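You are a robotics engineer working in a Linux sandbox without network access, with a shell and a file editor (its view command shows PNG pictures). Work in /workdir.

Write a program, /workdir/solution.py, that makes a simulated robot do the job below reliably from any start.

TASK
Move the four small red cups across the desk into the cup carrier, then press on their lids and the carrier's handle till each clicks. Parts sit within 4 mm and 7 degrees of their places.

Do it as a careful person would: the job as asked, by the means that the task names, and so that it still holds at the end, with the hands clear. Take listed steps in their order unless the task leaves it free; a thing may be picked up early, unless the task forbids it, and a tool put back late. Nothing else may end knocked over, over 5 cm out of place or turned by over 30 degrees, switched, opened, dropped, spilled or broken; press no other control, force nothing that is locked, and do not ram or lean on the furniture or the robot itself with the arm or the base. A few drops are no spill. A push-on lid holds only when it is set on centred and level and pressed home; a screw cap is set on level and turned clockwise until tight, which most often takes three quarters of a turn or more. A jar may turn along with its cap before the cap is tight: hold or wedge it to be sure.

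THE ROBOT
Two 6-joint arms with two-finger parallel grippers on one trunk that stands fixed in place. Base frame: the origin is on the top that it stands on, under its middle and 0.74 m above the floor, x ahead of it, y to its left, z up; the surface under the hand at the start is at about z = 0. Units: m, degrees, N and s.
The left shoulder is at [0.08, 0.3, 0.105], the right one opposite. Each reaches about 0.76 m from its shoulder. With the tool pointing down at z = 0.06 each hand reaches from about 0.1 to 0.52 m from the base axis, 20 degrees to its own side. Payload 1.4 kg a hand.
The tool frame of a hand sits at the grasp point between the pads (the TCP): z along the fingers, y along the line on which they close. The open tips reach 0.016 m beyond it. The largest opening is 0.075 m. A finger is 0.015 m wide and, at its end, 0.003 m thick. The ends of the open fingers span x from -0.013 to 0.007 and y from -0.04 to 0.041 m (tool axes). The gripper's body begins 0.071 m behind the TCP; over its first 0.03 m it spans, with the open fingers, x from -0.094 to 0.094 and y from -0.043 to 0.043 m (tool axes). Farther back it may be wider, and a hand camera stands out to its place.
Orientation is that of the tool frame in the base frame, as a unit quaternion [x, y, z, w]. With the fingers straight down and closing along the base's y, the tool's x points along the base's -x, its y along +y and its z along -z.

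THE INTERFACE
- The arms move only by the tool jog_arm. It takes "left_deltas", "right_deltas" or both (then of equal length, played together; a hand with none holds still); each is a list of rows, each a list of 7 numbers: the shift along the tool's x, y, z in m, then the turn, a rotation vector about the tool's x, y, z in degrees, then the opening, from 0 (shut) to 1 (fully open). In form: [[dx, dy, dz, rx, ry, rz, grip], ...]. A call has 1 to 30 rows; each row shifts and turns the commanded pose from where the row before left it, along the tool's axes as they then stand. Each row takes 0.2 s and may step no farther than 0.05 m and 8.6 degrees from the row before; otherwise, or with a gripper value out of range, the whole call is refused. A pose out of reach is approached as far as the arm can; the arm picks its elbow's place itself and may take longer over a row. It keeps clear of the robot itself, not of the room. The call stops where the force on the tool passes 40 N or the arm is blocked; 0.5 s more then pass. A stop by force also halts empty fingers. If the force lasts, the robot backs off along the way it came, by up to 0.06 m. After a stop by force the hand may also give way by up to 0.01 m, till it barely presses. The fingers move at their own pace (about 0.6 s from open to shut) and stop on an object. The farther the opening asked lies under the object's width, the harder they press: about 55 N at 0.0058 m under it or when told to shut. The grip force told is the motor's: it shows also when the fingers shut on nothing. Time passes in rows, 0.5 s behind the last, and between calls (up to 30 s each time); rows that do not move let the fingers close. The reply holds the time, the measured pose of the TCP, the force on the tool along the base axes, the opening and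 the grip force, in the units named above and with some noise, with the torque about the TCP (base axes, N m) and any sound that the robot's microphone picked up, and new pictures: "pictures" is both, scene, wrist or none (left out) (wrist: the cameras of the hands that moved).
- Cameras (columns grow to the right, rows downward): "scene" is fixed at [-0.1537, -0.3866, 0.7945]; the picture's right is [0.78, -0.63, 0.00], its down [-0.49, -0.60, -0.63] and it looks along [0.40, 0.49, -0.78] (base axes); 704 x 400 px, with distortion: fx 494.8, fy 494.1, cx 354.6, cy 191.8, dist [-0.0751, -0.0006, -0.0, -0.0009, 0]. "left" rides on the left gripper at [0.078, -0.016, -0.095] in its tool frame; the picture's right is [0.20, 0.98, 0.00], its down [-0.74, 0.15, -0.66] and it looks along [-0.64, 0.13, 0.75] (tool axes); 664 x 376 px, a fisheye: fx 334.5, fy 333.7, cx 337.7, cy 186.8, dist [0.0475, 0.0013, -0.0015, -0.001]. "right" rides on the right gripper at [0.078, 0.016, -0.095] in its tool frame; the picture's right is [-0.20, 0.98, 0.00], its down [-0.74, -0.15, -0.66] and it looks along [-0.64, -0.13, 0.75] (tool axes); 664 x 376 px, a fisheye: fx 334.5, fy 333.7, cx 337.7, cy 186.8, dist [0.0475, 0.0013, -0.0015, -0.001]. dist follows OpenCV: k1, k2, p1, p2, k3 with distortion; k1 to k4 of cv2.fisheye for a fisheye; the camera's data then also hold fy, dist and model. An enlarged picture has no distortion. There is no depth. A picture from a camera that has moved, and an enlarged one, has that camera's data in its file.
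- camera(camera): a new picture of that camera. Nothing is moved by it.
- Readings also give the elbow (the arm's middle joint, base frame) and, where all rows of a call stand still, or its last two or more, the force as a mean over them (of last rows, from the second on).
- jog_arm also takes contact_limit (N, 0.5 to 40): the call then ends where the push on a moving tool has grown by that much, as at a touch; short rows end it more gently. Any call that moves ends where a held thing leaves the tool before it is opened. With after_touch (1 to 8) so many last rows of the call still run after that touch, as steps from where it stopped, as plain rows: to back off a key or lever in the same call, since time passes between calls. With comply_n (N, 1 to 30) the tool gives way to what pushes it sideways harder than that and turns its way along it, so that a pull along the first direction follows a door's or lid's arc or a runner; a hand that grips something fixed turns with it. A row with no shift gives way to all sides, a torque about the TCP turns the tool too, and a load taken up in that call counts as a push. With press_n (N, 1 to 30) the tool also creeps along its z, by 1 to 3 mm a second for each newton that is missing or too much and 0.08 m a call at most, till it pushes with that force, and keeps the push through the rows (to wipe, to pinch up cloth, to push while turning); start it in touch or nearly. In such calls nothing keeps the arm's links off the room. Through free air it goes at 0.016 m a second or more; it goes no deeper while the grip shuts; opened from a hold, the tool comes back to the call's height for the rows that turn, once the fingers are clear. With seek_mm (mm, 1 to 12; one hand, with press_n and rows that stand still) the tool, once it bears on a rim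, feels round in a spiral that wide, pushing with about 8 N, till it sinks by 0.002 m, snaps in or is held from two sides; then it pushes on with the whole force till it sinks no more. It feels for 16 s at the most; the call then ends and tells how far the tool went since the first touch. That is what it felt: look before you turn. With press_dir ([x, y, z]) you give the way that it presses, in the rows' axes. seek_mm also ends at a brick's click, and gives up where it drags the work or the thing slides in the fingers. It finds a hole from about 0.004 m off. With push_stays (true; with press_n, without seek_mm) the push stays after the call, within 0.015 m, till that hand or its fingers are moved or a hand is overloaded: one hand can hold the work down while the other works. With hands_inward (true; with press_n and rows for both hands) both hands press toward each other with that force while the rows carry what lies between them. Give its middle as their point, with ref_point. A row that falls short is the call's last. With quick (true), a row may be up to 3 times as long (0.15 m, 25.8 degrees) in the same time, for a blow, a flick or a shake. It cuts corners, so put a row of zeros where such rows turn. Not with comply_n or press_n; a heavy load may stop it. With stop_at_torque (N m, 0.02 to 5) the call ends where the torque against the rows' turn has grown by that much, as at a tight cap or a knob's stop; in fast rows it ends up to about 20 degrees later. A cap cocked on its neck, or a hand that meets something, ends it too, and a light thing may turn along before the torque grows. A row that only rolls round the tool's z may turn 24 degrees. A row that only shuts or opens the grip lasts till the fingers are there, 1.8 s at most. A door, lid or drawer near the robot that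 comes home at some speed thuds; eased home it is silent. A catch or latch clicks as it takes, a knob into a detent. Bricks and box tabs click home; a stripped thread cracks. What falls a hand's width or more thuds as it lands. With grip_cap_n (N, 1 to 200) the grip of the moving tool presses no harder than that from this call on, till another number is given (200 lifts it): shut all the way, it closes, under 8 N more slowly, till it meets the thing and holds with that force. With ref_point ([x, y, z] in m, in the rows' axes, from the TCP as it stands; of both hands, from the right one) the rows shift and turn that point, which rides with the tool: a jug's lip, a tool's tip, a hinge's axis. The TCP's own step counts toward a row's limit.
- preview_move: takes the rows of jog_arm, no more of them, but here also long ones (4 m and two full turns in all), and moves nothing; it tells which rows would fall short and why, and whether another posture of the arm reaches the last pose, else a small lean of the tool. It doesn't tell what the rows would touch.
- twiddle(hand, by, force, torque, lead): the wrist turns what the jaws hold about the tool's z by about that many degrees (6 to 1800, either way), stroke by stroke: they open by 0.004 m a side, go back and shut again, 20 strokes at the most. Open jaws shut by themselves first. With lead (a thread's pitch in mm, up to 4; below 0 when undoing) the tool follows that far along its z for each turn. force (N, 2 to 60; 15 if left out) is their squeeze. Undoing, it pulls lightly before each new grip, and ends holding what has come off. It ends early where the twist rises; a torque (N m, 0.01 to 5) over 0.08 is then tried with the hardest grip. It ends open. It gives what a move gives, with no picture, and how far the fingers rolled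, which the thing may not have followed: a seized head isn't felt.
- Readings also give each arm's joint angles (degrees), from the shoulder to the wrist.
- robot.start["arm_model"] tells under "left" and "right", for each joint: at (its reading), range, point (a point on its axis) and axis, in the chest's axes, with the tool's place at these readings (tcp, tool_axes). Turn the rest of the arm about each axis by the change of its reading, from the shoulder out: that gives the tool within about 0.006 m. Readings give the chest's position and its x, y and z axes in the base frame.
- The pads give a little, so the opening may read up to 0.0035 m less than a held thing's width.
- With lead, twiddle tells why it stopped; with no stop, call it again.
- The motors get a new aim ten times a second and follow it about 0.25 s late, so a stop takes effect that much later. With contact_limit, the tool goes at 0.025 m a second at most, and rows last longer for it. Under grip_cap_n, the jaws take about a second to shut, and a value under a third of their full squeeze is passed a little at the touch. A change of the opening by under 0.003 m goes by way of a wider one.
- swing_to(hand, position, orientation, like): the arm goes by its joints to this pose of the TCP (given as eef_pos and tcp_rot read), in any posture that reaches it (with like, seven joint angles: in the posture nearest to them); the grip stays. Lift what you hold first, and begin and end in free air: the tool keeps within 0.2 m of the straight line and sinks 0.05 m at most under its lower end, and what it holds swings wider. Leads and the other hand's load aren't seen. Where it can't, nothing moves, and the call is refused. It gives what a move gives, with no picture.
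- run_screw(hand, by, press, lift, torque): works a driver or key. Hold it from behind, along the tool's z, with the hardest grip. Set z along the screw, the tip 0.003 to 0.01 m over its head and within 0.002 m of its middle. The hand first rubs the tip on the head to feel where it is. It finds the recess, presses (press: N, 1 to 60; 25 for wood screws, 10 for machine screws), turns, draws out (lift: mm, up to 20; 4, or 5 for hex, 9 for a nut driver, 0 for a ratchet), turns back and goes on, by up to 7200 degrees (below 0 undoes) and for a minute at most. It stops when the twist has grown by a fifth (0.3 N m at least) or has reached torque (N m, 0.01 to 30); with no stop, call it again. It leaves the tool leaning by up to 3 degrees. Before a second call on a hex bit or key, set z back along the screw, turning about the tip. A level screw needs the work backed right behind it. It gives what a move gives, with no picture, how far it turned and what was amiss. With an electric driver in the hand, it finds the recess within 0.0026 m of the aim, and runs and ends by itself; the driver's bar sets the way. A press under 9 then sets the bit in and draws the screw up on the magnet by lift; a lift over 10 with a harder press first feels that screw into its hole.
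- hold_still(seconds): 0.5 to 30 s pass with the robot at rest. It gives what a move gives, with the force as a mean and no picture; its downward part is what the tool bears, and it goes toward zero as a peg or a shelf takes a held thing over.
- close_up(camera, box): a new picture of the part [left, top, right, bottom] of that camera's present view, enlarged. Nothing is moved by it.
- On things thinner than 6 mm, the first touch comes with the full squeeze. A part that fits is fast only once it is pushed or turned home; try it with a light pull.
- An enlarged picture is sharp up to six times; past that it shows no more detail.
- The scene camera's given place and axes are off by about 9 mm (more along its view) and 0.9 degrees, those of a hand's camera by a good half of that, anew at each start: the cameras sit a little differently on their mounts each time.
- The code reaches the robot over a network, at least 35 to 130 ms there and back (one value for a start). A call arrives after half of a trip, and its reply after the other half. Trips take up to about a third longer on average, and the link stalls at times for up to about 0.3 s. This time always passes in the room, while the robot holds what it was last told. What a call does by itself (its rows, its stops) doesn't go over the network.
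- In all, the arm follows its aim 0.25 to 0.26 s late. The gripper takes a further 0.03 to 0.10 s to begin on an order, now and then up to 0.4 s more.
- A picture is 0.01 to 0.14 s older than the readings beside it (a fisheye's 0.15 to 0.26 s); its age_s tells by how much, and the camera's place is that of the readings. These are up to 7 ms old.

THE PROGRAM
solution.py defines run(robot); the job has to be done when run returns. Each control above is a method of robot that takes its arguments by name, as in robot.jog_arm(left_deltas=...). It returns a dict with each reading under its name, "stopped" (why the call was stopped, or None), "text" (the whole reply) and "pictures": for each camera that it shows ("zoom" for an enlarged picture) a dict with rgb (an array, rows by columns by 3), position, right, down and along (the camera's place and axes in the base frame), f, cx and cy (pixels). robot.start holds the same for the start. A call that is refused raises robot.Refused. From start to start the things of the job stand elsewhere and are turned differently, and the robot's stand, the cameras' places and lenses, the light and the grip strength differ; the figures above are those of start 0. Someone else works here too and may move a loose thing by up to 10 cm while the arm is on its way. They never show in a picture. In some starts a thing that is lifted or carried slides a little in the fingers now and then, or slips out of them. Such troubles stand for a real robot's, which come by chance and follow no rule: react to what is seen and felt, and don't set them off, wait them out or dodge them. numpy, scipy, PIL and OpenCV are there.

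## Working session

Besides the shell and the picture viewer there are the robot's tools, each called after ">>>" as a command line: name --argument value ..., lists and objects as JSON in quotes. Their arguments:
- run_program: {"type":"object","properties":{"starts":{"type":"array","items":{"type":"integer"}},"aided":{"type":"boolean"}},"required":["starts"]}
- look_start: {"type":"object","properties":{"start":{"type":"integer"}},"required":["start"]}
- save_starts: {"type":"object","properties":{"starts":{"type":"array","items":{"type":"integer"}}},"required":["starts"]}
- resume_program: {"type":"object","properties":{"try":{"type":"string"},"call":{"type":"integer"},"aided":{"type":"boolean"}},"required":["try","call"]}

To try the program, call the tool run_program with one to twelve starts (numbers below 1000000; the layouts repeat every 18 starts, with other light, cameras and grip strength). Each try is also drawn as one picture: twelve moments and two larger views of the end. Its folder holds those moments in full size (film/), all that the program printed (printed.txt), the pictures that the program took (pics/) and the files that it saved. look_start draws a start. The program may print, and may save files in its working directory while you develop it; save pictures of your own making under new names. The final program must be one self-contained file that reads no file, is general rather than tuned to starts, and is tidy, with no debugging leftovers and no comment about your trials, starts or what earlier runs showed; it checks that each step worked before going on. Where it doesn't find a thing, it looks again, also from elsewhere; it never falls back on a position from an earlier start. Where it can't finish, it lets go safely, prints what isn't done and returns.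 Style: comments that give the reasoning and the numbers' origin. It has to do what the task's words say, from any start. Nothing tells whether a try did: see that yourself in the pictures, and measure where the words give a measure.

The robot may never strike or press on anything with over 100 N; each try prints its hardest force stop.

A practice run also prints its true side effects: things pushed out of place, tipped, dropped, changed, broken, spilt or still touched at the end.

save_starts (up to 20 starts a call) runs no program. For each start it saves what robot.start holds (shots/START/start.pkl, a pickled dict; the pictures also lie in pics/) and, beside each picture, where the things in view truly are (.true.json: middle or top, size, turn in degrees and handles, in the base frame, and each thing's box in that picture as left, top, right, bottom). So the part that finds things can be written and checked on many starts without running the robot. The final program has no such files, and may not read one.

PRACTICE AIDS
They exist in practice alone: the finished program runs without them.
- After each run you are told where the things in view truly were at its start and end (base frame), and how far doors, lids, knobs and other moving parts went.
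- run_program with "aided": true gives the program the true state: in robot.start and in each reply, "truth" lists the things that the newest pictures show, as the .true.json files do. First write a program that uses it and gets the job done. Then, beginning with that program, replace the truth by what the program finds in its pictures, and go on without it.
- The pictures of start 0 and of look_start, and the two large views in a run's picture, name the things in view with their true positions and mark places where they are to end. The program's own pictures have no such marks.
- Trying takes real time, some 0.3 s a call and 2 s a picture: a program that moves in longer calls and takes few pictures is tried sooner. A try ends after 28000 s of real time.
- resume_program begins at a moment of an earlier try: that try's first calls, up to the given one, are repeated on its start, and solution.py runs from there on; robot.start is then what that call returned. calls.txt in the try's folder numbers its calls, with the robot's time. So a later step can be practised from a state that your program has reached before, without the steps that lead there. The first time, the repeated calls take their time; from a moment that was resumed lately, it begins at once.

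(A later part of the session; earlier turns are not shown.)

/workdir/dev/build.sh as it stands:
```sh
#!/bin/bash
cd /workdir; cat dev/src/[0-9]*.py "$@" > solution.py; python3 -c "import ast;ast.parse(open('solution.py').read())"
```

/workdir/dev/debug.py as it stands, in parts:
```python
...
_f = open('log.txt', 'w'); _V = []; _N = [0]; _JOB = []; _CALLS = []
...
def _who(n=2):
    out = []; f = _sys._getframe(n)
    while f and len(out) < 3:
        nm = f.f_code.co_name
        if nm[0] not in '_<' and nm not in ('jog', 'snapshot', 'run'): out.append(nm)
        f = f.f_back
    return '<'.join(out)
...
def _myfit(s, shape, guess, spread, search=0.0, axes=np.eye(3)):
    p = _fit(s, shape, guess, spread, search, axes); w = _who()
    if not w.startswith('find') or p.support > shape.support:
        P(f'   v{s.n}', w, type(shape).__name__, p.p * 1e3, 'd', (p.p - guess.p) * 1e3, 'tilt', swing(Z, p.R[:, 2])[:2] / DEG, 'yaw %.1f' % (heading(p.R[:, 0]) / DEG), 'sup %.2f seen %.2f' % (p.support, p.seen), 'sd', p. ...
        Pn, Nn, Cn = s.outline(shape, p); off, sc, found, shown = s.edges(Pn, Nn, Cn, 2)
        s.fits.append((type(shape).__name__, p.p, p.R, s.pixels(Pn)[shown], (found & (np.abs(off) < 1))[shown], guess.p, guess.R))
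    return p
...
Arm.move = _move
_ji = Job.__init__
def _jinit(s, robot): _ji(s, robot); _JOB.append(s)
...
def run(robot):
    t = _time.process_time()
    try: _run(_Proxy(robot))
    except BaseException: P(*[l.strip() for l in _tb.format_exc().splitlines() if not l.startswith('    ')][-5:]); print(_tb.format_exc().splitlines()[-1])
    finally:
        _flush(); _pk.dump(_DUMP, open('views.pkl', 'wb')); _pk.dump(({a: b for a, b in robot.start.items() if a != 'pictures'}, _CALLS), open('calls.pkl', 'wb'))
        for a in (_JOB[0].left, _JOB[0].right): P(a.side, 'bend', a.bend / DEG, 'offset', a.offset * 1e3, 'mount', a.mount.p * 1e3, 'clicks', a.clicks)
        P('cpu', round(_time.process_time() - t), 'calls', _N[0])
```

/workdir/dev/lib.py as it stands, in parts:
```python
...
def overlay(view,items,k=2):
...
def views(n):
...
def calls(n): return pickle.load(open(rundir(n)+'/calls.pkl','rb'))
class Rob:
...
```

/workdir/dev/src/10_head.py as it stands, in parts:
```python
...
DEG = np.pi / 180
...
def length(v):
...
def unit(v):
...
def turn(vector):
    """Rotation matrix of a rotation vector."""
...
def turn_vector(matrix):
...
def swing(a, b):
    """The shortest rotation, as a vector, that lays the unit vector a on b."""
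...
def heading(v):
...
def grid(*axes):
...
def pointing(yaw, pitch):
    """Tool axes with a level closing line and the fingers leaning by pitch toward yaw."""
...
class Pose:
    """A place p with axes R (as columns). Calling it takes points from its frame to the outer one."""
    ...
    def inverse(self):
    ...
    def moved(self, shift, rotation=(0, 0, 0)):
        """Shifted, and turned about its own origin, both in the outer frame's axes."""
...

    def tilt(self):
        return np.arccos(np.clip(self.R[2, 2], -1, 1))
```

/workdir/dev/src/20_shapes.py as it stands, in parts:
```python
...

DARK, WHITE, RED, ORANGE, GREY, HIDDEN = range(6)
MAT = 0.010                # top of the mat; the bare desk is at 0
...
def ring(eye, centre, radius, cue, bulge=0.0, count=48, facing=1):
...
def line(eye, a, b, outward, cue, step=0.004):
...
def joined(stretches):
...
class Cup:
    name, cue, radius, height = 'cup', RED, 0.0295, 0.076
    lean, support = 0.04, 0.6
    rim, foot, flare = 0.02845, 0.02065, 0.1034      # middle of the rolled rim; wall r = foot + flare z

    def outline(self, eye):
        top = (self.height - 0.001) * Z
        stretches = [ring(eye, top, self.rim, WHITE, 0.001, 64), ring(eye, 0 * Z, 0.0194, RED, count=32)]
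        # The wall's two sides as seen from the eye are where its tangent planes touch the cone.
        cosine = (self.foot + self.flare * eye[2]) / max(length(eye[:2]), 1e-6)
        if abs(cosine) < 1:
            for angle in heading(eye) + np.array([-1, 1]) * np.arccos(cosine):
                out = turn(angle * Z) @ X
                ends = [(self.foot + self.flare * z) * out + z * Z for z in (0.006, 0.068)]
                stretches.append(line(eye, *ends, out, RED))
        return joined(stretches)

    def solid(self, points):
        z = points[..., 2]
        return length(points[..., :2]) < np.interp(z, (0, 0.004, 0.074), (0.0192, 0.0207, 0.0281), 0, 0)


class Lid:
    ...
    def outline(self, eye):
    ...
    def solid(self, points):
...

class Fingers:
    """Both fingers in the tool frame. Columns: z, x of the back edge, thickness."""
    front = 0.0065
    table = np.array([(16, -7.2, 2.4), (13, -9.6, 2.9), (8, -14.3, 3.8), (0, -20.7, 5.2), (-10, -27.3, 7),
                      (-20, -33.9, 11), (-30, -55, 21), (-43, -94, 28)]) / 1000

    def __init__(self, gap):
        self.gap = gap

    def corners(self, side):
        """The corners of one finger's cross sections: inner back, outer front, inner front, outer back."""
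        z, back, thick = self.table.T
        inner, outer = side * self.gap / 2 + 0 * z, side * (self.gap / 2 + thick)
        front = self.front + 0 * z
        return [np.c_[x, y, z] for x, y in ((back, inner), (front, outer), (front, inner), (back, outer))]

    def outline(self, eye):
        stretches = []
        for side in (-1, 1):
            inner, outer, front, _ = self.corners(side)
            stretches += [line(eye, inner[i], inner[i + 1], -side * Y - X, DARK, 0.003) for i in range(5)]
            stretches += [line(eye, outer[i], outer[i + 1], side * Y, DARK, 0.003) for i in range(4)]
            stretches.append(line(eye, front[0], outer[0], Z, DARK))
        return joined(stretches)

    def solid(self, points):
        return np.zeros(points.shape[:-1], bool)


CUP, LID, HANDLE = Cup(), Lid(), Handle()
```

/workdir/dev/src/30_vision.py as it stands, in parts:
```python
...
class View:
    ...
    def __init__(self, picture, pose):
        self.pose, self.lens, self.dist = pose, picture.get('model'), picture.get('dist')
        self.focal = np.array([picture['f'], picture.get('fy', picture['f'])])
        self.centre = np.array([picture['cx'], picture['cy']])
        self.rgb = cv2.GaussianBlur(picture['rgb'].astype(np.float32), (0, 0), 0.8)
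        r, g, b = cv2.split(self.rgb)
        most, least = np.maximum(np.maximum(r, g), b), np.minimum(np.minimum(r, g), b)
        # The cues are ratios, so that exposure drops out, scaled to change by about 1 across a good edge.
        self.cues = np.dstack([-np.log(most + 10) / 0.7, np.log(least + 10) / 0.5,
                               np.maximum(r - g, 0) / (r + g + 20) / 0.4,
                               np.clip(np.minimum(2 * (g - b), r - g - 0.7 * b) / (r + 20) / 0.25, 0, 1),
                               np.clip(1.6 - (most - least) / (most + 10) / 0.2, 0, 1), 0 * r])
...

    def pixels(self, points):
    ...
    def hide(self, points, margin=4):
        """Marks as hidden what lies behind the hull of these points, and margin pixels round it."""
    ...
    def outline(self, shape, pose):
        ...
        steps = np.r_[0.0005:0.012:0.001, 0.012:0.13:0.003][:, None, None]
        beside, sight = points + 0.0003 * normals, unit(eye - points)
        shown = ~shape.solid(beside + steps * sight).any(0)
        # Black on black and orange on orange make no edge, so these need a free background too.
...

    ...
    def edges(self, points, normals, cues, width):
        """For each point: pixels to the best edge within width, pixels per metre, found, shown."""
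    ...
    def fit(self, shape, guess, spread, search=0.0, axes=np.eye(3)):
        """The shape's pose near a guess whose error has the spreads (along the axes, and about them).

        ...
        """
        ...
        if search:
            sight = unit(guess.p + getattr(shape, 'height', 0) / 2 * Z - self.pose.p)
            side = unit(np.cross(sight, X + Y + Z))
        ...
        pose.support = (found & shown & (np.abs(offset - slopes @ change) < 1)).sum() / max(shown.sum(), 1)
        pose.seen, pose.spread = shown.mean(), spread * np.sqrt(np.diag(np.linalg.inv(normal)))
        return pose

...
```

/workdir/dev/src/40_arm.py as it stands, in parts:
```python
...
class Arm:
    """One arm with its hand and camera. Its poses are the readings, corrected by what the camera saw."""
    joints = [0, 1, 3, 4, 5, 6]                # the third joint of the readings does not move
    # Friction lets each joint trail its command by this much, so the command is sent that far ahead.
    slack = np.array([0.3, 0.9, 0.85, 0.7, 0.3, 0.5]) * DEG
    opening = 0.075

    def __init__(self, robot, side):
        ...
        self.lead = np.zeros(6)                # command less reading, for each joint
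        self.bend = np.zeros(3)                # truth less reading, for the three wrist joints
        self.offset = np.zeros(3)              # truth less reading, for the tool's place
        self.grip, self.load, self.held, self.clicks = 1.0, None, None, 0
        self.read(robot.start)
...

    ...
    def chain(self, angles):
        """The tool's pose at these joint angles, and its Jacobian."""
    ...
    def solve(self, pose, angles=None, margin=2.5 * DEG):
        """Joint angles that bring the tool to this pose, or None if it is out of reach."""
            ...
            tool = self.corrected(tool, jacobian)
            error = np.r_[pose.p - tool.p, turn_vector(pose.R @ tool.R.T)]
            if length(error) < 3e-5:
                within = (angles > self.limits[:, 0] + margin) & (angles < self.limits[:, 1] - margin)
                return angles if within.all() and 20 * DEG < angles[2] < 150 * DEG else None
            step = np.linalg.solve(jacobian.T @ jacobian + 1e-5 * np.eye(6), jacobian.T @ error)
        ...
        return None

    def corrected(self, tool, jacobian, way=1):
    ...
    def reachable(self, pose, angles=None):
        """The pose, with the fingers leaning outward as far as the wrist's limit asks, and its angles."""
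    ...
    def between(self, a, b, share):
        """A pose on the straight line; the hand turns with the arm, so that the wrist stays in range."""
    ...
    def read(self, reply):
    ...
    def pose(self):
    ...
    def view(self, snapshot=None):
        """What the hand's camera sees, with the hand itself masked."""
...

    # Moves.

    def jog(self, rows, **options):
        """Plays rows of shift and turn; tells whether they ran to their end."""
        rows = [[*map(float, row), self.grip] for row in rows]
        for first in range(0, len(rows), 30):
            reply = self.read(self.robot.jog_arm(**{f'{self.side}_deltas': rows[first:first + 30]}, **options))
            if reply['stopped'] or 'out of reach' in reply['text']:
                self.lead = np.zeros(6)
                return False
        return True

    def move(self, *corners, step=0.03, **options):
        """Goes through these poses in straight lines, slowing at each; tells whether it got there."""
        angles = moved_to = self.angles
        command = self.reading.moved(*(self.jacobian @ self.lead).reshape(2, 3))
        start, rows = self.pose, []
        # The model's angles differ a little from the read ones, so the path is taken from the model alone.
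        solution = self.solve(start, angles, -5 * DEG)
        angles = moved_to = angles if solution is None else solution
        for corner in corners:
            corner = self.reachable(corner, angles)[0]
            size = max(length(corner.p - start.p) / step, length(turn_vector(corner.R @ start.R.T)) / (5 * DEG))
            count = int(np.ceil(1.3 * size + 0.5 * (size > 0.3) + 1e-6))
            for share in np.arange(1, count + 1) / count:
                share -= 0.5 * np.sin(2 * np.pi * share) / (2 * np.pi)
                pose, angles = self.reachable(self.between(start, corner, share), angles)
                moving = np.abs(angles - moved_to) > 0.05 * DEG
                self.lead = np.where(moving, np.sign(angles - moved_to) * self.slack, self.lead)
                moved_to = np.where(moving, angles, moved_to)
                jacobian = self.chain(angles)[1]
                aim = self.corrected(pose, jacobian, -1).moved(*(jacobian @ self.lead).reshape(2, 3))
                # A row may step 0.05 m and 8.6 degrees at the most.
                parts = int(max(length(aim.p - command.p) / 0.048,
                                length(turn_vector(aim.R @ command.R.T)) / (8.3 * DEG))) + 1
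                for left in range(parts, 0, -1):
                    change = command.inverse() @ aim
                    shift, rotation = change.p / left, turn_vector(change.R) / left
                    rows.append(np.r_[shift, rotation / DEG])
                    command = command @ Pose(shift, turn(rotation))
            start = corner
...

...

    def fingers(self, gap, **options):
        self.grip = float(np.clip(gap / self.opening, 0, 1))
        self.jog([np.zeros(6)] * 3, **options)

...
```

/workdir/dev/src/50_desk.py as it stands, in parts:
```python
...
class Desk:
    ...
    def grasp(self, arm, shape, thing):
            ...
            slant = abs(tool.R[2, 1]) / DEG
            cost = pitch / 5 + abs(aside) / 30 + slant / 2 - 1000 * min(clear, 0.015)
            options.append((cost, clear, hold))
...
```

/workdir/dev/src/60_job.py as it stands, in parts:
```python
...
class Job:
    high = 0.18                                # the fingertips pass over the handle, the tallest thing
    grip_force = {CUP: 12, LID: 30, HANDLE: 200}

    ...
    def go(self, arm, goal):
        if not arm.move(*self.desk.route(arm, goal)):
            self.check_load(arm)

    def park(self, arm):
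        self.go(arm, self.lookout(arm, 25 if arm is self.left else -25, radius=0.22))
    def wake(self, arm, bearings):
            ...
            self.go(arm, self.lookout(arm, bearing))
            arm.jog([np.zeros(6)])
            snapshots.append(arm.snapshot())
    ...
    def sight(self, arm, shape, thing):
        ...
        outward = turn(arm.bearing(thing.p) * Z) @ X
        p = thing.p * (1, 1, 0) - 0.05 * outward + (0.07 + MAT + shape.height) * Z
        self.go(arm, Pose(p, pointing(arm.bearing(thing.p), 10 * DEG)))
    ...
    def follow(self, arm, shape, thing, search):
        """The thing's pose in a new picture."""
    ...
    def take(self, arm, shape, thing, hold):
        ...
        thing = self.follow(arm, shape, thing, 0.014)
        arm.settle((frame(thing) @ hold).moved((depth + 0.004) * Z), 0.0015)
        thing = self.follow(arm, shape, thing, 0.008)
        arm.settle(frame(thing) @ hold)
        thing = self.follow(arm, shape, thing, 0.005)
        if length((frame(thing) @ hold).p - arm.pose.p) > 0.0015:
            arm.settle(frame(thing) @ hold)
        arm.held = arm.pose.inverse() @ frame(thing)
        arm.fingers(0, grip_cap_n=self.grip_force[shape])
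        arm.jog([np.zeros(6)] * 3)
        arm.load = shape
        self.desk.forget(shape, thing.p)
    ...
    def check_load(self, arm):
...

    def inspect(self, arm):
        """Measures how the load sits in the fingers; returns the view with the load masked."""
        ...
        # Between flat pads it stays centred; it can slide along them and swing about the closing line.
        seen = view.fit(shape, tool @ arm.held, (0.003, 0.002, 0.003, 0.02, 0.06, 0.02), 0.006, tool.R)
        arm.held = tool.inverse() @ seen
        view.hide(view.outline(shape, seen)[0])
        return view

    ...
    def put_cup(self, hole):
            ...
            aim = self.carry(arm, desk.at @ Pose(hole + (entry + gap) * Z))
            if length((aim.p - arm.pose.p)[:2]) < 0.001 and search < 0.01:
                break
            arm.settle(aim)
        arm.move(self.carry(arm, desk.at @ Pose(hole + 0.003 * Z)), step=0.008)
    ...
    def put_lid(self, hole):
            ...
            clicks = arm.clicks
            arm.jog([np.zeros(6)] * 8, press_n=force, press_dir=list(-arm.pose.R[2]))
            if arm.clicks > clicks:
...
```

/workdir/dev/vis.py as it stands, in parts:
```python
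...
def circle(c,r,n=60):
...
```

```bash
cd /workdir/dev; python3 t4.py 12 v | awk '$1>=76 && $1<=100'; grep -E "^#(8[0-9]|9[0-9]) " ../runs/012_start13/log.txt | cut -c1-70 | sed -n '1~3p'; python3 show.py 12 1.0 2 124:220,20,480,270 136r:220,20,480,270 2>/dev/null; python3 show.py 12 1.3 3 124:200,10,500,280 136:200,10,500,280r 143:200,10,500,280r
```

```text
76 10   2.47|-0.15  41.72|-1.06 -65.71| 2.05  23.40|-1.42  -0.03| 0.18  -0.73| 0.36
77 2  -0.55|-0.49   0.29| 1.03   1.41| 0.48  -1.04|-0.45  -0.24|-0.63   0.14| 0.46
78 2   0.37|-0.06   0.40| 0.82  -0.13| 0.88   0.09|-0.71   0.23| 0.32  -0.17|-0.56
79 2   0.29| 0.01   0.34| 0.63  -0.06| 1.08   0.50| 0.33   0.06| 0.38   0.35| 0.36
80 2   0.10| 0.12  -0.00|-1.22  -1.51| 0.20   0.84|-0.14  -0.07|-0.57  -0.31|-0.51
81 2  -0.34|-0.43   0.04|-1.47   0.35| 1.72  -0.55|-1.06  -0.12|-0.74  -0.33|-0.49
82 2  -0.27|-0.29  -0.04|-1.62   0.29| 1.87   0.72|-0.21   0.13| 0.35  -0.12|-0.62
83 2   0.03|-0.51  -0.08|-1.92   0.35| 1.72  -0.58|-1.15  -0.09|-0.72   0.13| 0.55
84 2  -0.22|-0.40   0.15| 0.34   0.07| 1.53  -0.15|-1.06  -0.42|-0.55   0.13| 0.64
85 2   0.24| 0.13  -0.25|-1.55   0.15|-0.68  -0.51|-0.64   0.10| 0.57   0.33| 0.57
86 2   0.50|-0.03  -0.20|-1.49  -0.16|-0.81  -0.35|-0.52  -0.06|-0.54   0.45| 0.43
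87 4  -0.40|-0.37   0.15|-1.75  -0.22| 1.46   0.90| 0.16  -0.21|-0.56  -0.23|-0.53
88 4  -0.41|-0.29   0.05| 0.45   0.75| 1.01  -0.96|-0.55   0.15| 0.47  -0.17|-0.51
89 4   0.41| 0.17  -0.13|-1.67   0.03| 1.01   1.43|-0.17   0.40| 0.43   0.03|-0.62
90 4  -0.35|-0.45   0.21|-1.99  -1.80| 0.78  -0.41|-1.42   0.03| 0.46  -0.16|-0.66
91 4   0.31| 0.06  -0.51|-1.79   1.48| 1.15  -1.08|-0.71   0.07| 0.52  -0.11|-0.67
92 4  -0.40|-0.40   0.13|-2.23  -1.56| 0.75   1.11|-0.23   0.08| 0.73  -0.31|-0.60
93 4   0.35| 0.20  -0.48|-2.04   0.63| 1.94  -0.35|-1.38  -0.11|-0.17   0.10| 0.52
94 4  -0.28|-0.44  -0.02| 0.21   0.55| 1.79   0.13| 0.09   0.02|-0.53  -0.12|-0.47
95 4   0.28| 0.05   0.13| 0.43   0.27| 1.77  -0.13|-1.50  -0.23|-0.60  -0.06|-0.76
96 4  -0.67|-0.29  -0.17|-1.58   0.42| 1.54   0.31| 0.05   0.05| 0.54   0.00| 0.35
97 7   0.45| 0.07   0.13| 0.41  -0.19|-0.29   0.15| 0.25   0.50| 0.18  -0.11|-0.80
98 7   0.26| 0.11  -0.07|-1.85  -0.82| 0.31  -0.44|-1.02  -0.35|-0.71  -0.03| 0.46
99 7   0.38| 0.01   0.07| 0.45  -0.01| 0.01   0.00| 0.54   0.19| 0.31   0.51| 0.30
100 7  -0.35|-0.41  -0.10|-1.69  -0.84| 0.40   0.98|-0.03   0.02| 0.43  -0.50|-0.52
#80 126.8 l  n2 [328.5,-41.4,107.0] F [-1.7,3.3,-3.8] gap 75.2 0N 
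#83 130.1 l  n2 [330.8,-37.2,103.3] F [5.0,-8.0,1.6] gap 75.2 0N 
#86 133.0 l  n2 [328.8,-44.0,105.3] F [1.6,-0.7,-3.1] gap 75.2 0N 
#89 137.2 l  n4 [327.4,-35.0,102.5] F [0.4,0.0,-1.7] gap 75.2 0N 
#92 141.4 l  n4 [335.8,-38.7,112.1] F [-0.9,-0.9,-3.9] gap 75.2 0N 
#95 145.6 l  n4 [330.7,-38.0,108.4] F [-4.2,4.2,0.0] gap 75.2 0N 
#98 151.0 l  n7 [332.1,-39.3,111.9] F [2.8,-2.1,-1.3] gap 75.2 0N 
```

View /workdir/dev/a.png

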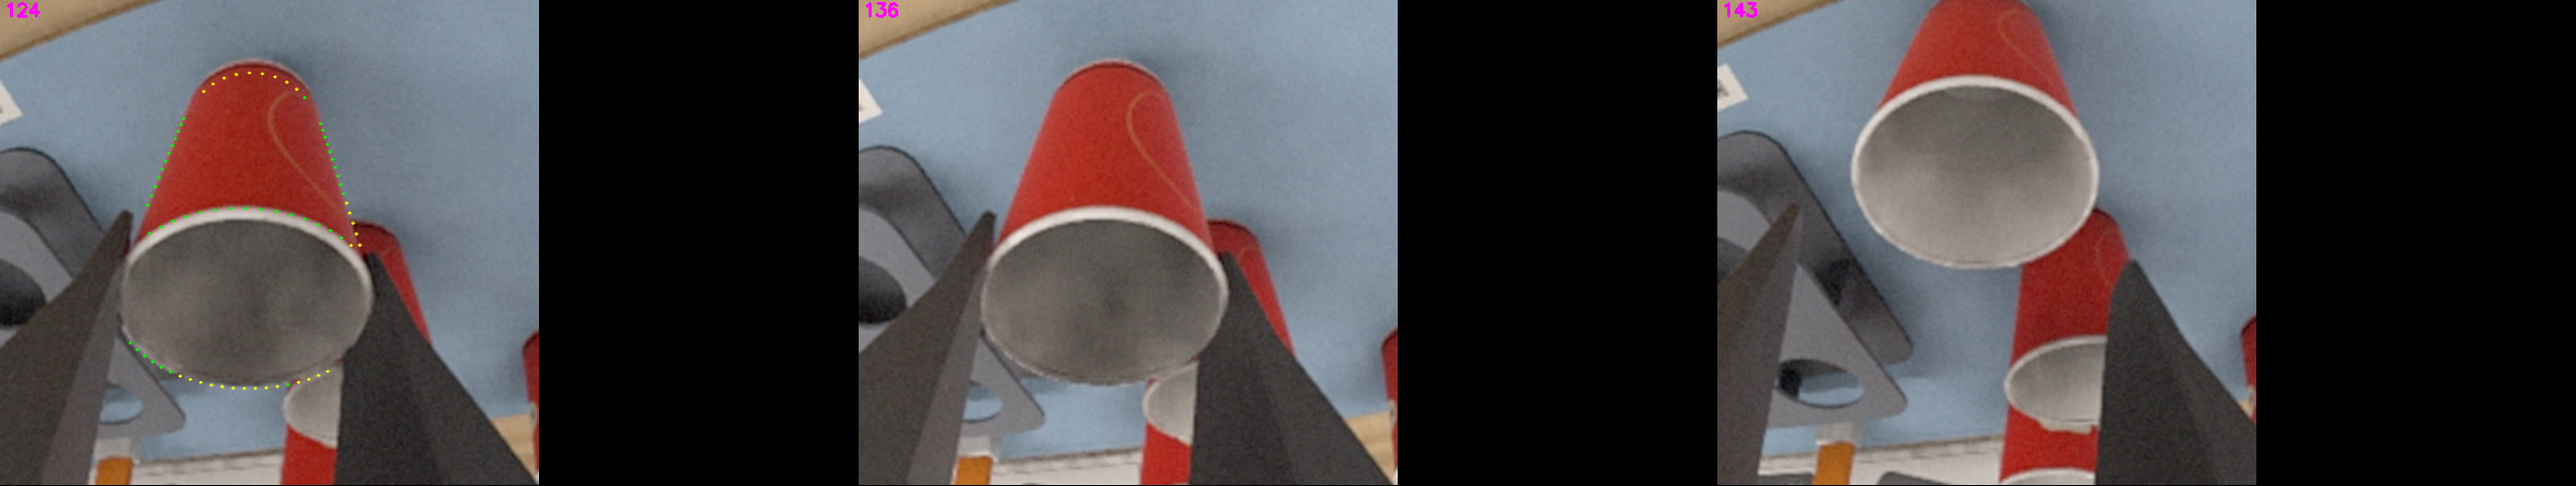

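```bash
cd /workdir/dev; python3 - <<'EOF'
s=open('src/20_shapes.py').read()
s=s.replace("DARK, WHITE, RED, ORANGE, GREY, HIDDEN = range(6)","DARK, RED, ORANGE, GREY, HIDDEN = range(5)")
s=s.replace("rim, foot, flare = 0.02845, 0.02065, 0.1034 ","rim, foot, flare = 0.02845, 0.02065, 0.1048 ")
s=s.replace("""        stretches = [ring(eye, top, self.rim, WHITE, 0.001, 64), ring(eye, 0 * Z, 0.0194, RED, count=32)]""","""        # The red print begins 2.3 mm above the foot.
        stretches = [ring(eye, top, self.rim, GREY, 0.001, 64), ring(eye, 0.0023 * Z, 0.0209, RED, count=48)]""")
s=s.replace("np.interp(z, (0, 0.004, 0.074), (0.0192, 0.0207, 0.0281), 0, 0)","np.interp(z, (0, 0.074), (0.0204, 0.0281), 0, 0)")
open('src/20_shapes.py','w').write(s)
s=open('src/30_vision.py').read()
s=s.replace("-np.log(most + 10) / 0.7, np.log(least + 10) / 0.5,\n                               np.maximum","-np.log(most + 10) / 0.7, np.maximum")
open('src/30_vision.py','w').write(s)
EOF
cat > t7.py <<'EOF'
from lib import *
np.set_printoptions(precision=1,suppress=True,linewidth=200); ims=[]
for run,ns in ((11,(25,32,34,46)),(12,(124,))):
    V=views(run); A=Arm(Rob(run),'left')
    for n in ns:
        v=V[n]; v.cues[...,HIDDEN]=np.maximum(v.cues[...,HIDDEN],0); tool=v.pose@A.mount.inverse(); g=[f for f in v.fits if f[0]=='Cup'][0][2]
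        for side in (-1,1):
            c=np.array(Fingers(0.075 if n==25 else 0.051).corners(side))
            for k in range(7): v.hide(tool(c[:,k:k+2].reshape(-1,3)))
        best=[]
        for a in (-15,-10,-5,0,5,10,15):
            gg=tool@Pose(R=turn(a*DEG*Y))@tool.inverse()@g
            p=v.fit(CUP,gg,(0.003,0.002,0.003,0.02,0.06,0.02),0.006,tool.R); best.append(p)
        p=max(best,key=lambda p:p.support); print(run,n,[round(float(q.support),2) for q in best],p.p*1e3,swing(Z,p.R[:,2])[:2]/DEG,'rim in tool',tool.inverse()(p(0.075*Z))*1e3,'axis',tool.R.T@p.R[:,2]/DEG)
        ims.append(overlay(v,[(CUP,p)],2)[20:560,400:1000])
cv2.imwrite('a.png',np.hstack([ims[1],ims[3],ims[4]]))
for r,z in ((0.36,0.125),(0.40,0.125),(0.44,0.125),(0.40,0.15),(0.44,0.15)):
    print(r,z,[(pt,None if (q:=A.solve(Pose([0.06+r,0.3,z],pointing(0,pt*DEG)))) is None else int(q[2]/DEG)) for pt in (5,10,15,20,25)])
EOF
python3 t7.py
```

```text
11 25 [0.3, 0.54, 0.94, 0.94, 0.64, 0.54, 0.2] [200.2 215.4  10.3] [ 0.3 -0.1] rim in tool [-3.8 -0.8  1.2] axis [ -9.6   0.  -56.5]
11 32 [0.28, 0.54, 0.42, 0.69, 0.53, 0.5, 0.38] [205.7 214.9  33.5] [-0.3 -0. ] rim in tool [-8.1  0.7  1.6] axis [ -8.7   0.9 -56.6]
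11 34 [0.24, 0.37, 0.4, 0.68, 0.61, 0.51, 0.28] [323.5   0.   67.2] [1.6 0.9] rim in tool [-7.8  0.3  1.3] axis [ -9.1   0.7 -56.6]
11 46 [0.43, 0.25, 0.44, 0.65, 0.65, 0.54, 0.44] [320.7   7.5  48.5] [3.2 2.3] rim in tool [-8.2  0.9  1.8] axis [ -9.6   1.2 -56.5]
12 124 [0.25, 0.72, 0.74, 0.83, 0.55, 0.37, 0.29] [204.  213.6  32.6] [0.5 1. ] rim in tool [-8.4  0.2  6.9] axis [-11.    0.7 -56.2]
0.36 0.125 [(5, 73), (10, 80), (15, 86), (20, 93), (25, 99)]
0.4 0.125 [(5, 56), (10, 65), (15, 74), (20, 81), (25, 89)]
0.44 0.125 [(5, None), (10, 44), (15, 57), (20, 67), (25, 76)]
0.4 0.15 [(5, None), (10, 57), (15, 66), (20, 75), (25, 82)]
0.44 0.15 [(5, None), (10, None), (15, 47), (20, 59), (25, 69)]
```

View /workdir/dev/a.png

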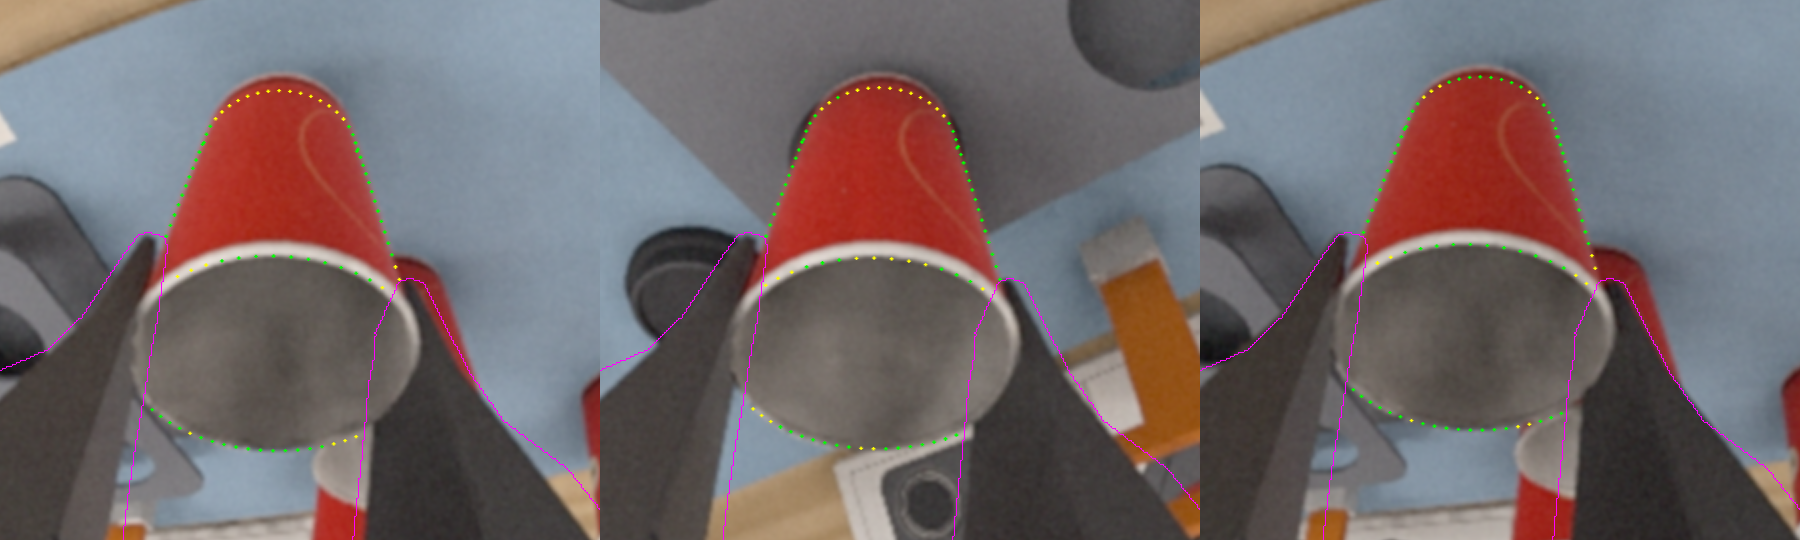

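```bash
cd /workdir/dev; python3 - <<'EOF'
s=open('src/20_shapes.py').read()
a=s.index("    def outline(self, eye):\n        top = (self.height - 0.001)"); b=s.index("    def solid(self, points):\n        z = points[..., 2]\n        return length(points[..., :2]) < np.interp(z, (0, 0.074)")
s=s[:a]+'''    def outline(self, eye):
        # The wall's two sides as seen from the eye are where its tangent planes touch the cone.
        cosine = np.clip((self.foot + self.flare * eye[2]) / max(length(eye[:2]), 1e-6), -1, 1)
        points, normals, cues = ring(eye, (self.height - 0.001) * Z, self.rim, GREY, 0.001, 64)
        # Between them the rim is seen against the wall, so there it is the red that ends.
        near = unit(points[:, :2]) @ unit(eye[:2]) > cosine + 0.1
        normals[near], cues[near] = -normals[near], RED
        # The red print begins 2.3 mm above the foot.
        stretches = [(points, normals, cues), ring(eye, 0.0023 * Z, 0.0209, RED)]
        for angle in heading(eye) + np.array([-1, 1]) * np.arccos(cosine):
            out = turn(angle * Z) @ X
            stretches.append(line(eye, *[(self.foot + self.flare * z) * out + z * Z for z in (0.006, 0.068)], out, RED))
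        return joined(stretches)

'''+s[b:]
open('src/20_shapes.py','w').write(s)
s=open('src/30_vision.py').read()
s=s.replace("        beside, sight = points + 0.0003 * normals, unit(eye - points)\n","        beside, sight = points + 0.0002 * normals, unit(eye - points)\n")
open('src/30_vision.py','w').write(s)
EOF
cat > t8.py <<'EOF'
from lib import *
from scipy.optimize import least_squares
np.set_printoptions(precision=1,suppress=True,linewidth=200); ims=[]
def pts(v,tool,g,x):
    pose=tool@Pose(g.p+x[:3]*1e-3,turn(np.r_[x[3:5],0]*DEG)@g.R); eye=pose.inverse()(v.pose.p)
    P,N,K=CUP.outline(eye); yd=unit((pose.R.T@tool.R[:,1])*(1,1,0)); xd=np.cross(yd,Z); h=(P[:,2:]/0.075).clip(0,1)**x[7]
    ok=np.ones(len(P),bool); ok[64:112]=P[64:112,:2]@unit(eye[:2])>0.012
    P=P+(P@yd)[:,None]*yd*x[5]/100*h+(P@xd)[:,None]*xd*x[6]/100*h
    return pose(P),N@pose.R.T,K,ok,pose
for run,ns in ((11,(25,32,46)),(12,(124,130,136,139))):
    V=views(run); A=Arm(Rob(run),'left'); A.mount=Pose(np.array([76.4,-15.8,-94.8])/1e3,A.mount.R); C=calls(run)[1]; g=None
    for n in ns:
        v=V[n]; tool=v.pose@A.mount.inverse()
        if v.fits and (g is None or n==32): g=tool.inverse()@v.fits[0][2]
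        best=None
        for s0 in (0,4,8,12):
            x=np.r_[0,0,0,0,0,-s0,s0,1.]; sig=np.r_[2,2,2,2,3,10,10,0.5]
            for W in (10,7,5,3,2,2):
                P,N,K,ok,_=pts(v,tool,g,x); off,sc,found,shown=v.edges(P,N,K,W); M=P+N*(off/sc)[:,None]; w=ok&found
                res=lambda y:np.r_[np.arctan(((pts(v,tool,g,y)[0]-M)*N).sum(1)*sc/(W/3))*W/3*w,(y-np.r_[0,0,0,0,0,0,0,1])/sig]
                r=least_squares(res,x,max_nfev=5); x=r.x
            sup=(w&(np.abs(r.fun[:len(w)])<0.5)).sum()/ok.sum()
            if best is None or sup>best[0]: best=(sup,x,pts(v,tool,g,x)[0][ok])
        gap=[c[2]['left_finger_gap'] for c in C[:n] if c[0]=='jog_arm'][-1]
        print(run,n,'gap',gap*1e3,'sup %.2f'%best[0],'shift',best[1][:3],'turn',best[1][3:5],'scale y,x %',best[1][5:7],'power %.2f'%best[1][7])
        im=overlay(v,[],2)
        for u in v.pixels(best[2]): cv2.circle(im,tuple(int(t) for t in ((u+0.5)*2-0.5)*8),9,(0,255,0),-1,cv2.LINE_AA,3)
        ims.append(im[20:560,400:1000])
cv2.imwrite('a.png',np.hstack([ims[1],ims[3],ims[5]]))
EOF
python3 t8.py
```

```text
11 25 gap 75.2 sup 0.91 shift [-0.1  0.   0. ] turn [-0.2 -0.4] scale y,x % [-0.3 -0.7] power 1.00
11 32 gap 49.6 sup 0.75 shift [0.6 0.8 0.6] turn [0.3 0.2] scale y,x % [-9.2 -0.3] power -0.01
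11 46 gap 49.6 sup 0.75 shift [0.4 1.  0.3] turn [ 0.2 -0.4] scale y,x % [-9.7 -2.2] power 0.16
12 124 gap 52.8 sup 0.74 shift [-1.8 -0.5  0.8] turn [ 0.4 -0.6] scale y,x % [-6.9 -1.3] power 0.07
12 130 gap 52.8 sup 0.76 shift [-1.9 -0.6  0.8] turn [ 0.5 -0.6] scale y,x % [-6.9 -1.2] power 0.07
12 136 gap 51.2 sup 0.75 shift [-1.4 -0.6  0.6] turn [ 0.5 -0.6] scale y,x % [-10.1  -2. ] power 0.00
12 139 gap 52.0 sup 0.77 shift [-1.4 -0.6  0.5] turn [ 0.5 -0.7] scale y,x % [-9.  -2.9] power 0.03
```

View /workdir/dev/a.png

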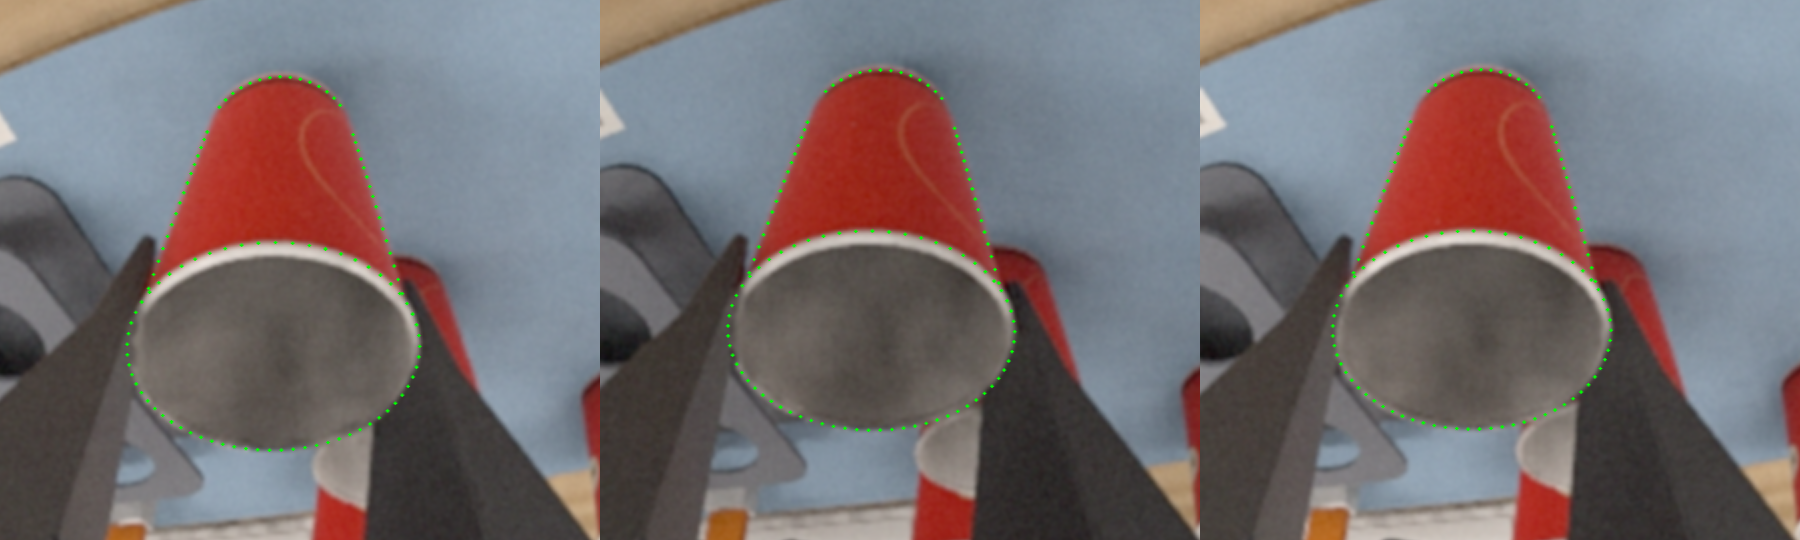

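```bash
cd /workdir/dev; python3 - <<'EOF'
s=open('src/20_shapes.py').read()
s=s.replace('''class Fingers:
''','''class Squeezed:
    """A held part: the fingers narrow a paper cup along its y axis, by up to a tenth."""

    def __init__(self, shape, width):
        self.shape, self.height, self.scale = shape, shape.height, np.array([1, width, 1])
        self.cue = shape.cue

    def outline(self, eye):
        points, normals, cues = self.shape.outline(eye / self.scale)
        return points * self.scale, unit(normals / self.scale), cues

    def solid(self, points):
        return self.shape.solid(points / self.scale)


class Fingers:
''')
s=s.replace('''    front = 0.0065
''','''    cue, height, front = DARK, 0.0, 0.0065
''')
open('src/20_shapes.py','w').write(s)

s=open('src/30_vision.py').read()
s=s.replace("""        beside, sight = points + 0.0002 * normals, unit(eye - points)
        shown = ~shape.solid(beside + steps * sight).any(0)
        # Black on black and orange on orange make no edge, so these need a free background too.
        shown &= ~(np.isin(cues, (DARK, ORANGE)) & isinstance(shape, (Lid, Handle))
                   & shape.solid(beside - steps * sight).any(0))
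""","""        beside, sight = points + 0.0002 * normals, unit(eye - points)
        shown = ~shape.solid(beside + steps * sight).any(0)
        if shape.cue in (DARK, ORANGE):        # all of one colour: an edge also needs a free background
            shown &= ~shape.solid(beside - steps * sight).any(0)
""")
s=s.replace("getattr(shape, 'height', 0)","shape.height")
s=s.replace("        pose.seen, pose.spread =","        pose.merit = weight.sum() / max(shown.sum(), 1)\n        pose.seen, pose.spread =")
open('src/30_vision.py','w').write(s)

s=open('src/40_arm.py').read()
s=s.replace('''    # Friction lets each joint trail its command by this much, so the command is sent that far ahead.
    slack = np.array([0.3, 0.9, 0.85, 0.7, 0.3, 0.5]) * DEG
''','')
s=s.replace('''        self.bend = np.zeros(3) ''','''        self.friction = np.ones(6)             # as a multiple of the usual; learnt from the moves
        self.bend = np.zeros(3) ''')
s=s.replace("20 * DEG < angles[2] < 150 * DEG","40 * DEG < angles[2] < 150 * DEG")
a=s.index("    # Moves.\n"); b=s.index("    def fingers(self")
s=s[:a]+'''    # Moves.

    def slack(self, point):
        """How far friction lets each joint trail its command; the shoulder's grows with the reach."""
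        shoulder = max(2.5 * length((point - self.base)[:2]), 0.35)
        return np.array([0.25, shoulder, 0.75, 0.55, 0.45, 0.5]) * DEG * self.friction

    def jog(self, rows, **options):
        """Plays rows of shift and turn; tells whether they ran to their end."""
        before, rows = self.reading, [[*map(float, row), self.grip] for row in rows]
        for first in range(0, len(rows), 30):
            reply = self.read(self.robot.jog_arm(**{f'{self.side}_deltas': rows[first:first + 30]}, **options))
            if reply['stopped'] or 'out of reach' in reply['text']:
                self.lead = np.zeros(6)
                return False
        self.went = np.linalg.solve(self.jacobian, self.reading.less(before))
        self.lead = self.lead - self.went
        return True

    def wait(self, rows, **options):
        done = self.jog([np.zeros(6)] * rows, **options)
        self.lead = np.clip(self.lead, -self.slack(self.reading.p), self.slack(self.reading.p))
        return done

    def move(self, *corners, step=0.03, **options):
        """Goes through these poses in straight lines, slowing at each; tells whether it got there."""
        start, lead, rows = self.pose, self.lead, []
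        command = self.reading.moved(*(self.jacobian @ lead).reshape(2, 3))
        # The model's angles differ a little from the read ones, so the path is taken from the model alone.
        solution = self.solve(start, self.angles, -5 * DEG)
        angles = moved_to = self.angles if solution is None else solution
        for corner in corners:
            corner = self.reachable(corner, angles)[0]
            size = max(length(corner.p - start.p) / step, length(corner.less(start)[3:]) / (5 * DEG))
            count = int(np.ceil(1.3 * size + 0.5 * (size > 0.3) + 1e-6))
            for share in np.arange(1, count + 1) / count:
                share -= 0.5 * np.sin(2 * np.pi * share) / (2 * np.pi)
                pose, angles = self.reachable(self.between(start, corner, share), angles)
                # Each joint's command runs ahead by its slack, in the direction in which it goes.
                moving = np.abs(angles - moved_to) > 0.1 * DEG
                lead = np.where(moving, np.sign(angles - moved_to) * self.slack(pose.p), lead)
                moved_to = np.where(moving, angles, moved_to)
                jacobian = self.chain(angles)[1]
                aim = self.corrected(pose, jacobian, -1).moved(*(jacobian @ lead).reshape(2, 3))
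                # A row may step 0.05 m and 8.6 degrees at the most.
                parts = int(max(length(aim.p - command.p) / 0.048, length(aim.less(command)[3:]) / (8.3 * DEG))) + 1
                for left in range(parts, 0, -1):
                    change = command.inverse() @ aim
                    shift, rotation = change.p / left, turn_vector(change.R) / left
                    rows.append(np.r_[shift, rotation / DEG])
                    command = command @ Pose(shift, turn(rotation))
            start = corner
        done = self.jog(rows + [np.zeros(6)], **options)
        if done:
            self.lead = lead
        return done

    def nudge(self, error, jacobian):
        """One small step against an error that is scaled, like the Jacobian, by what is tolerated.

        A joint that turns back must first cross its dead band, which is known only roughly. So the step
        uses as few joints as will do, prefers those that go on as they went, and falls a little short.
        """
        options = []
        for used in grid(*[(False, True)] * 6)[1:]:
            part, step = jacobian[:, used] * DEG, np.zeros(6)
            step[used] = np.linalg.solve(part.T @ part + 0.3 * np.eye(used.sum()), part.T @ error) * DEG
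            cost = length(error - jacobian @ step) ** 2 + 0.2 * used.sum() + 0.6 * (step * self.lead < 0).sum()
            options.append((cost, step))
        step = min(options, key=lambda option: option[0])[1]
        way, slack, was = np.sign(step), self.slack(self.reading.p), self.lead
        back = way * was < 0
        ahead = np.where(back, slack - 0.12 * DEG, np.maximum(slack, way * was + 0.06 * DEG * (way * was > slack)))
        self.lead = np.where(way != 0, step + way * ahead, was)
        row = (self.jacobian @ (self.lead - was)).reshape(2, 3) @ self.reading.R / 2
        if not self.jog([np.r_[row[0], row[1] / DEG]] * 2 + [np.zeros(6)]):
            return False
        # A joint that has moved stands at the edge of its band, which tells how wide that is.
        went = way * self.went > 0.07 * DEG
        self.friction *= np.where(went, np.clip(way * self.lead / slack, 0.5, 1.8) ** 0.2, 1)
        self.friction = np.clip(self.friction, 0.4, 2.5)
        self.lead = np.where(went, way * self.slack(self.reading.p), self.lead)
        return True

    def settle(self, pose, within=0.0006, point=np.zeros(3)):
        """Goes to a pose nearby and makes up for what friction leaves at a point of the tool frame."""
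        pose = self.reachable(pose, self.angles)[0]
        if length(pose.p - self.pose.p) > 0.005 or length(pose.less(self.pose)[3:]) > 2 * DEG:
            if not self.move(pose, step=0.01):
                return False
        # Height and turns matter less than the place over the desk.
        tolerance = within * np.array([1, 1, 2, 15, 15, 30])
        for _ in range(5):
            now, jacobian = self.pose, self.jacobian.copy()
            error = np.r_[pose(point) - now(point), pose.less(now)[3:]] / tolerance
            if length(error) < 1.4:
                break
            jacobian[:3] += np.cross(jacobian[3:].T, now.R @ point).T
            if not self.nudge(error, jacobian / tolerance[:, None]):
                return False
        return True

'''+s[b:]
s=s.replace("        self.jog([np.zeros(6)] * 3, **options)","        self.wait(3, **options)")
s=s.replace("error = np.r_[pose.p - tool.p, turn_vector(pose.R @ tool.R.T)]","error = pose.less(tool)")
s=s.replace("self.grip, self.load, self.held, self.clicks = 1.0, None, None, 0","self.went = np.zeros(6)                # by how much each joint turned in the last call\n        self.grip, self.load, self.held, self.width, self.clicks = 1.0, None, None, 1.0, 0")
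open('src/40_arm.py','w').write(s)

s=open('src/10_head.py').read()
s=s.replace('''    def tilt(self):''','''    def less(self, other):
        """The shift and the rotation vector that take the other pose to this one."""
        return np.r_[self.p - other.p, turn_vector(self.R @ other.R.T)]

    def tilt(self):''')
open('src/10_head.py','w').write(s)

s=open('src/50_desk.py').read()
s=s.replace("cost = pitch / 5 + abs(aside)","cost = abs(pitch - 14) / 5 + abs(aside)")
open('src/50_desk.py','w').write(s)

s=open('src/60_job.py').read()
s=s.replace("{CUP: 12, LID: 30,","{CUP: 6, LID: 30,")
s=s.replace("arm.jog([np.zeros(6)])","arm.wait(1)").replace("arm.jog([np.zeros(6)] * 3)","arm.wait(2)").replace("arm.jog([np.zeros(6)] * 8, ","arm.wait(8, ")
s=s.replace("""        arm.held = arm.pose.inverse() @ frame(thing)
""","""        arm.held = arm.pose.inverse() @ frame(thing)
        if shape is not HANDLE:                # a round thing's y axis is taken along the closing line
            arm.held.R = arm.held.R @ turn((heading(arm.held.R[1]) - np.pi / 2) * Z)
""")
s=s.replace("""        self.check_load(arm)
        self.inspect(arm)
""","""        self.inspect(arm, np.arange(0.89, 1.001, 0.015) if shape is not HANDLE else (1,))
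""")
s=s.replace("def inspect(self, arm):","def inspect(self, arm, widths=None):")
s=s.replace("""        seen = view.fit(shape, tool @ arm.held, (0.003, 0.002, 0.003, 0.02, 0.06, 0.02), 0.006, tool.R)
        arm.held = tool.inverse() @ seen
        view.hide(view.outline(shape, seen)[0])
""","""        spread = (0.002, 0.002, 0.002, 0.02, 0.04, 0.02)
        fits = {width: view.fit(Squeezed(shape, width), tool @ arm.held, spread, 0.005, tool.R)
                for width in ((arm.width,) if widths is None else widths)}
        arm.width = max(fits, key=lambda width: fits[width].merit)
        seen = fits[arm.width]
        arm.held = tool.inverse() @ seen
        view.hide(view.outline(Squeezed(shape, arm.width), seen)[0])
""")
s=s.replace("""            if length((aim.p - arm.pose.p)[:2]) < 0.001 and search < 0.01:
                break
            arm.settle(aim)""","""            if length((aim(arm.held.p) - arm.pose(arm.held.p))[:2]) < 0.0012 and search < 0.01:
                break
            arm.settle(aim, 0.0007, arm.held.p)""")
s=s.replace("(frame(thing) @ hold).moved((depth + 0.004) * Z), 0.0015)","(frame(thing) @ hold).moved((depth + 0.004) * Z), 0.002)")
s=s.replace("        arm.settle(frame(thing) @ hold)\n        thing = self.follow(arm, shape, thing, 0.005)\n        if length((frame(thing) @ hold).p - arm.pose.p) > 0.0015:\n            arm.settle(frame(thing) @ hold)\n","        arm.settle(frame(thing) @ hold, 0.0008)\n        thing = self.follow(arm, shape, thing, 0.005)\n        arm.settle(frame(thing) @ hold, 0.001)\n")
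open('src/60_job.py','w').write(s)

s=open('debug.py').read()
s=s.replace("w, type(shape).__name__, p.p","w, getattr(shape, 'name', 0) or (f'held{shape.scale[1]:.3f}' if hasattr(shape, 'scale') else 'fingers'), p.p").replace("'sup %.2f seen %.2f' % (p.support, p.seen)","'sup %.2f/%.2f seen %.2f' % (p.support, p.merit, p.seen)")
s=s.replace("_ji = Job.__init__","""_nd = Arm.nudge
def _nudge(s, e, J):
    ok = _nd(s, e, J); _f.seek(_f.tell() - 1); P(' e', length(e[:2]).round(1), length(e).round(1), 'went', s.went / DEG); return ok
Arm.nudge = _nudge
_ji = Job.__init__""")
s=s.replace("'clicks', a.clicks)","'clicks', a.clicks, 'fric', a.friction)").replace("('jog', 'snapshot', 'run')","('jog', 'snapshot', 'run', 'wait')")
s=s.replace("while f and len(out) < 3","while f and len(out) < 2")
open('debug.py','w').write(s)
EOF
./build.sh dev/debug.py
```

```text
(no output)
```

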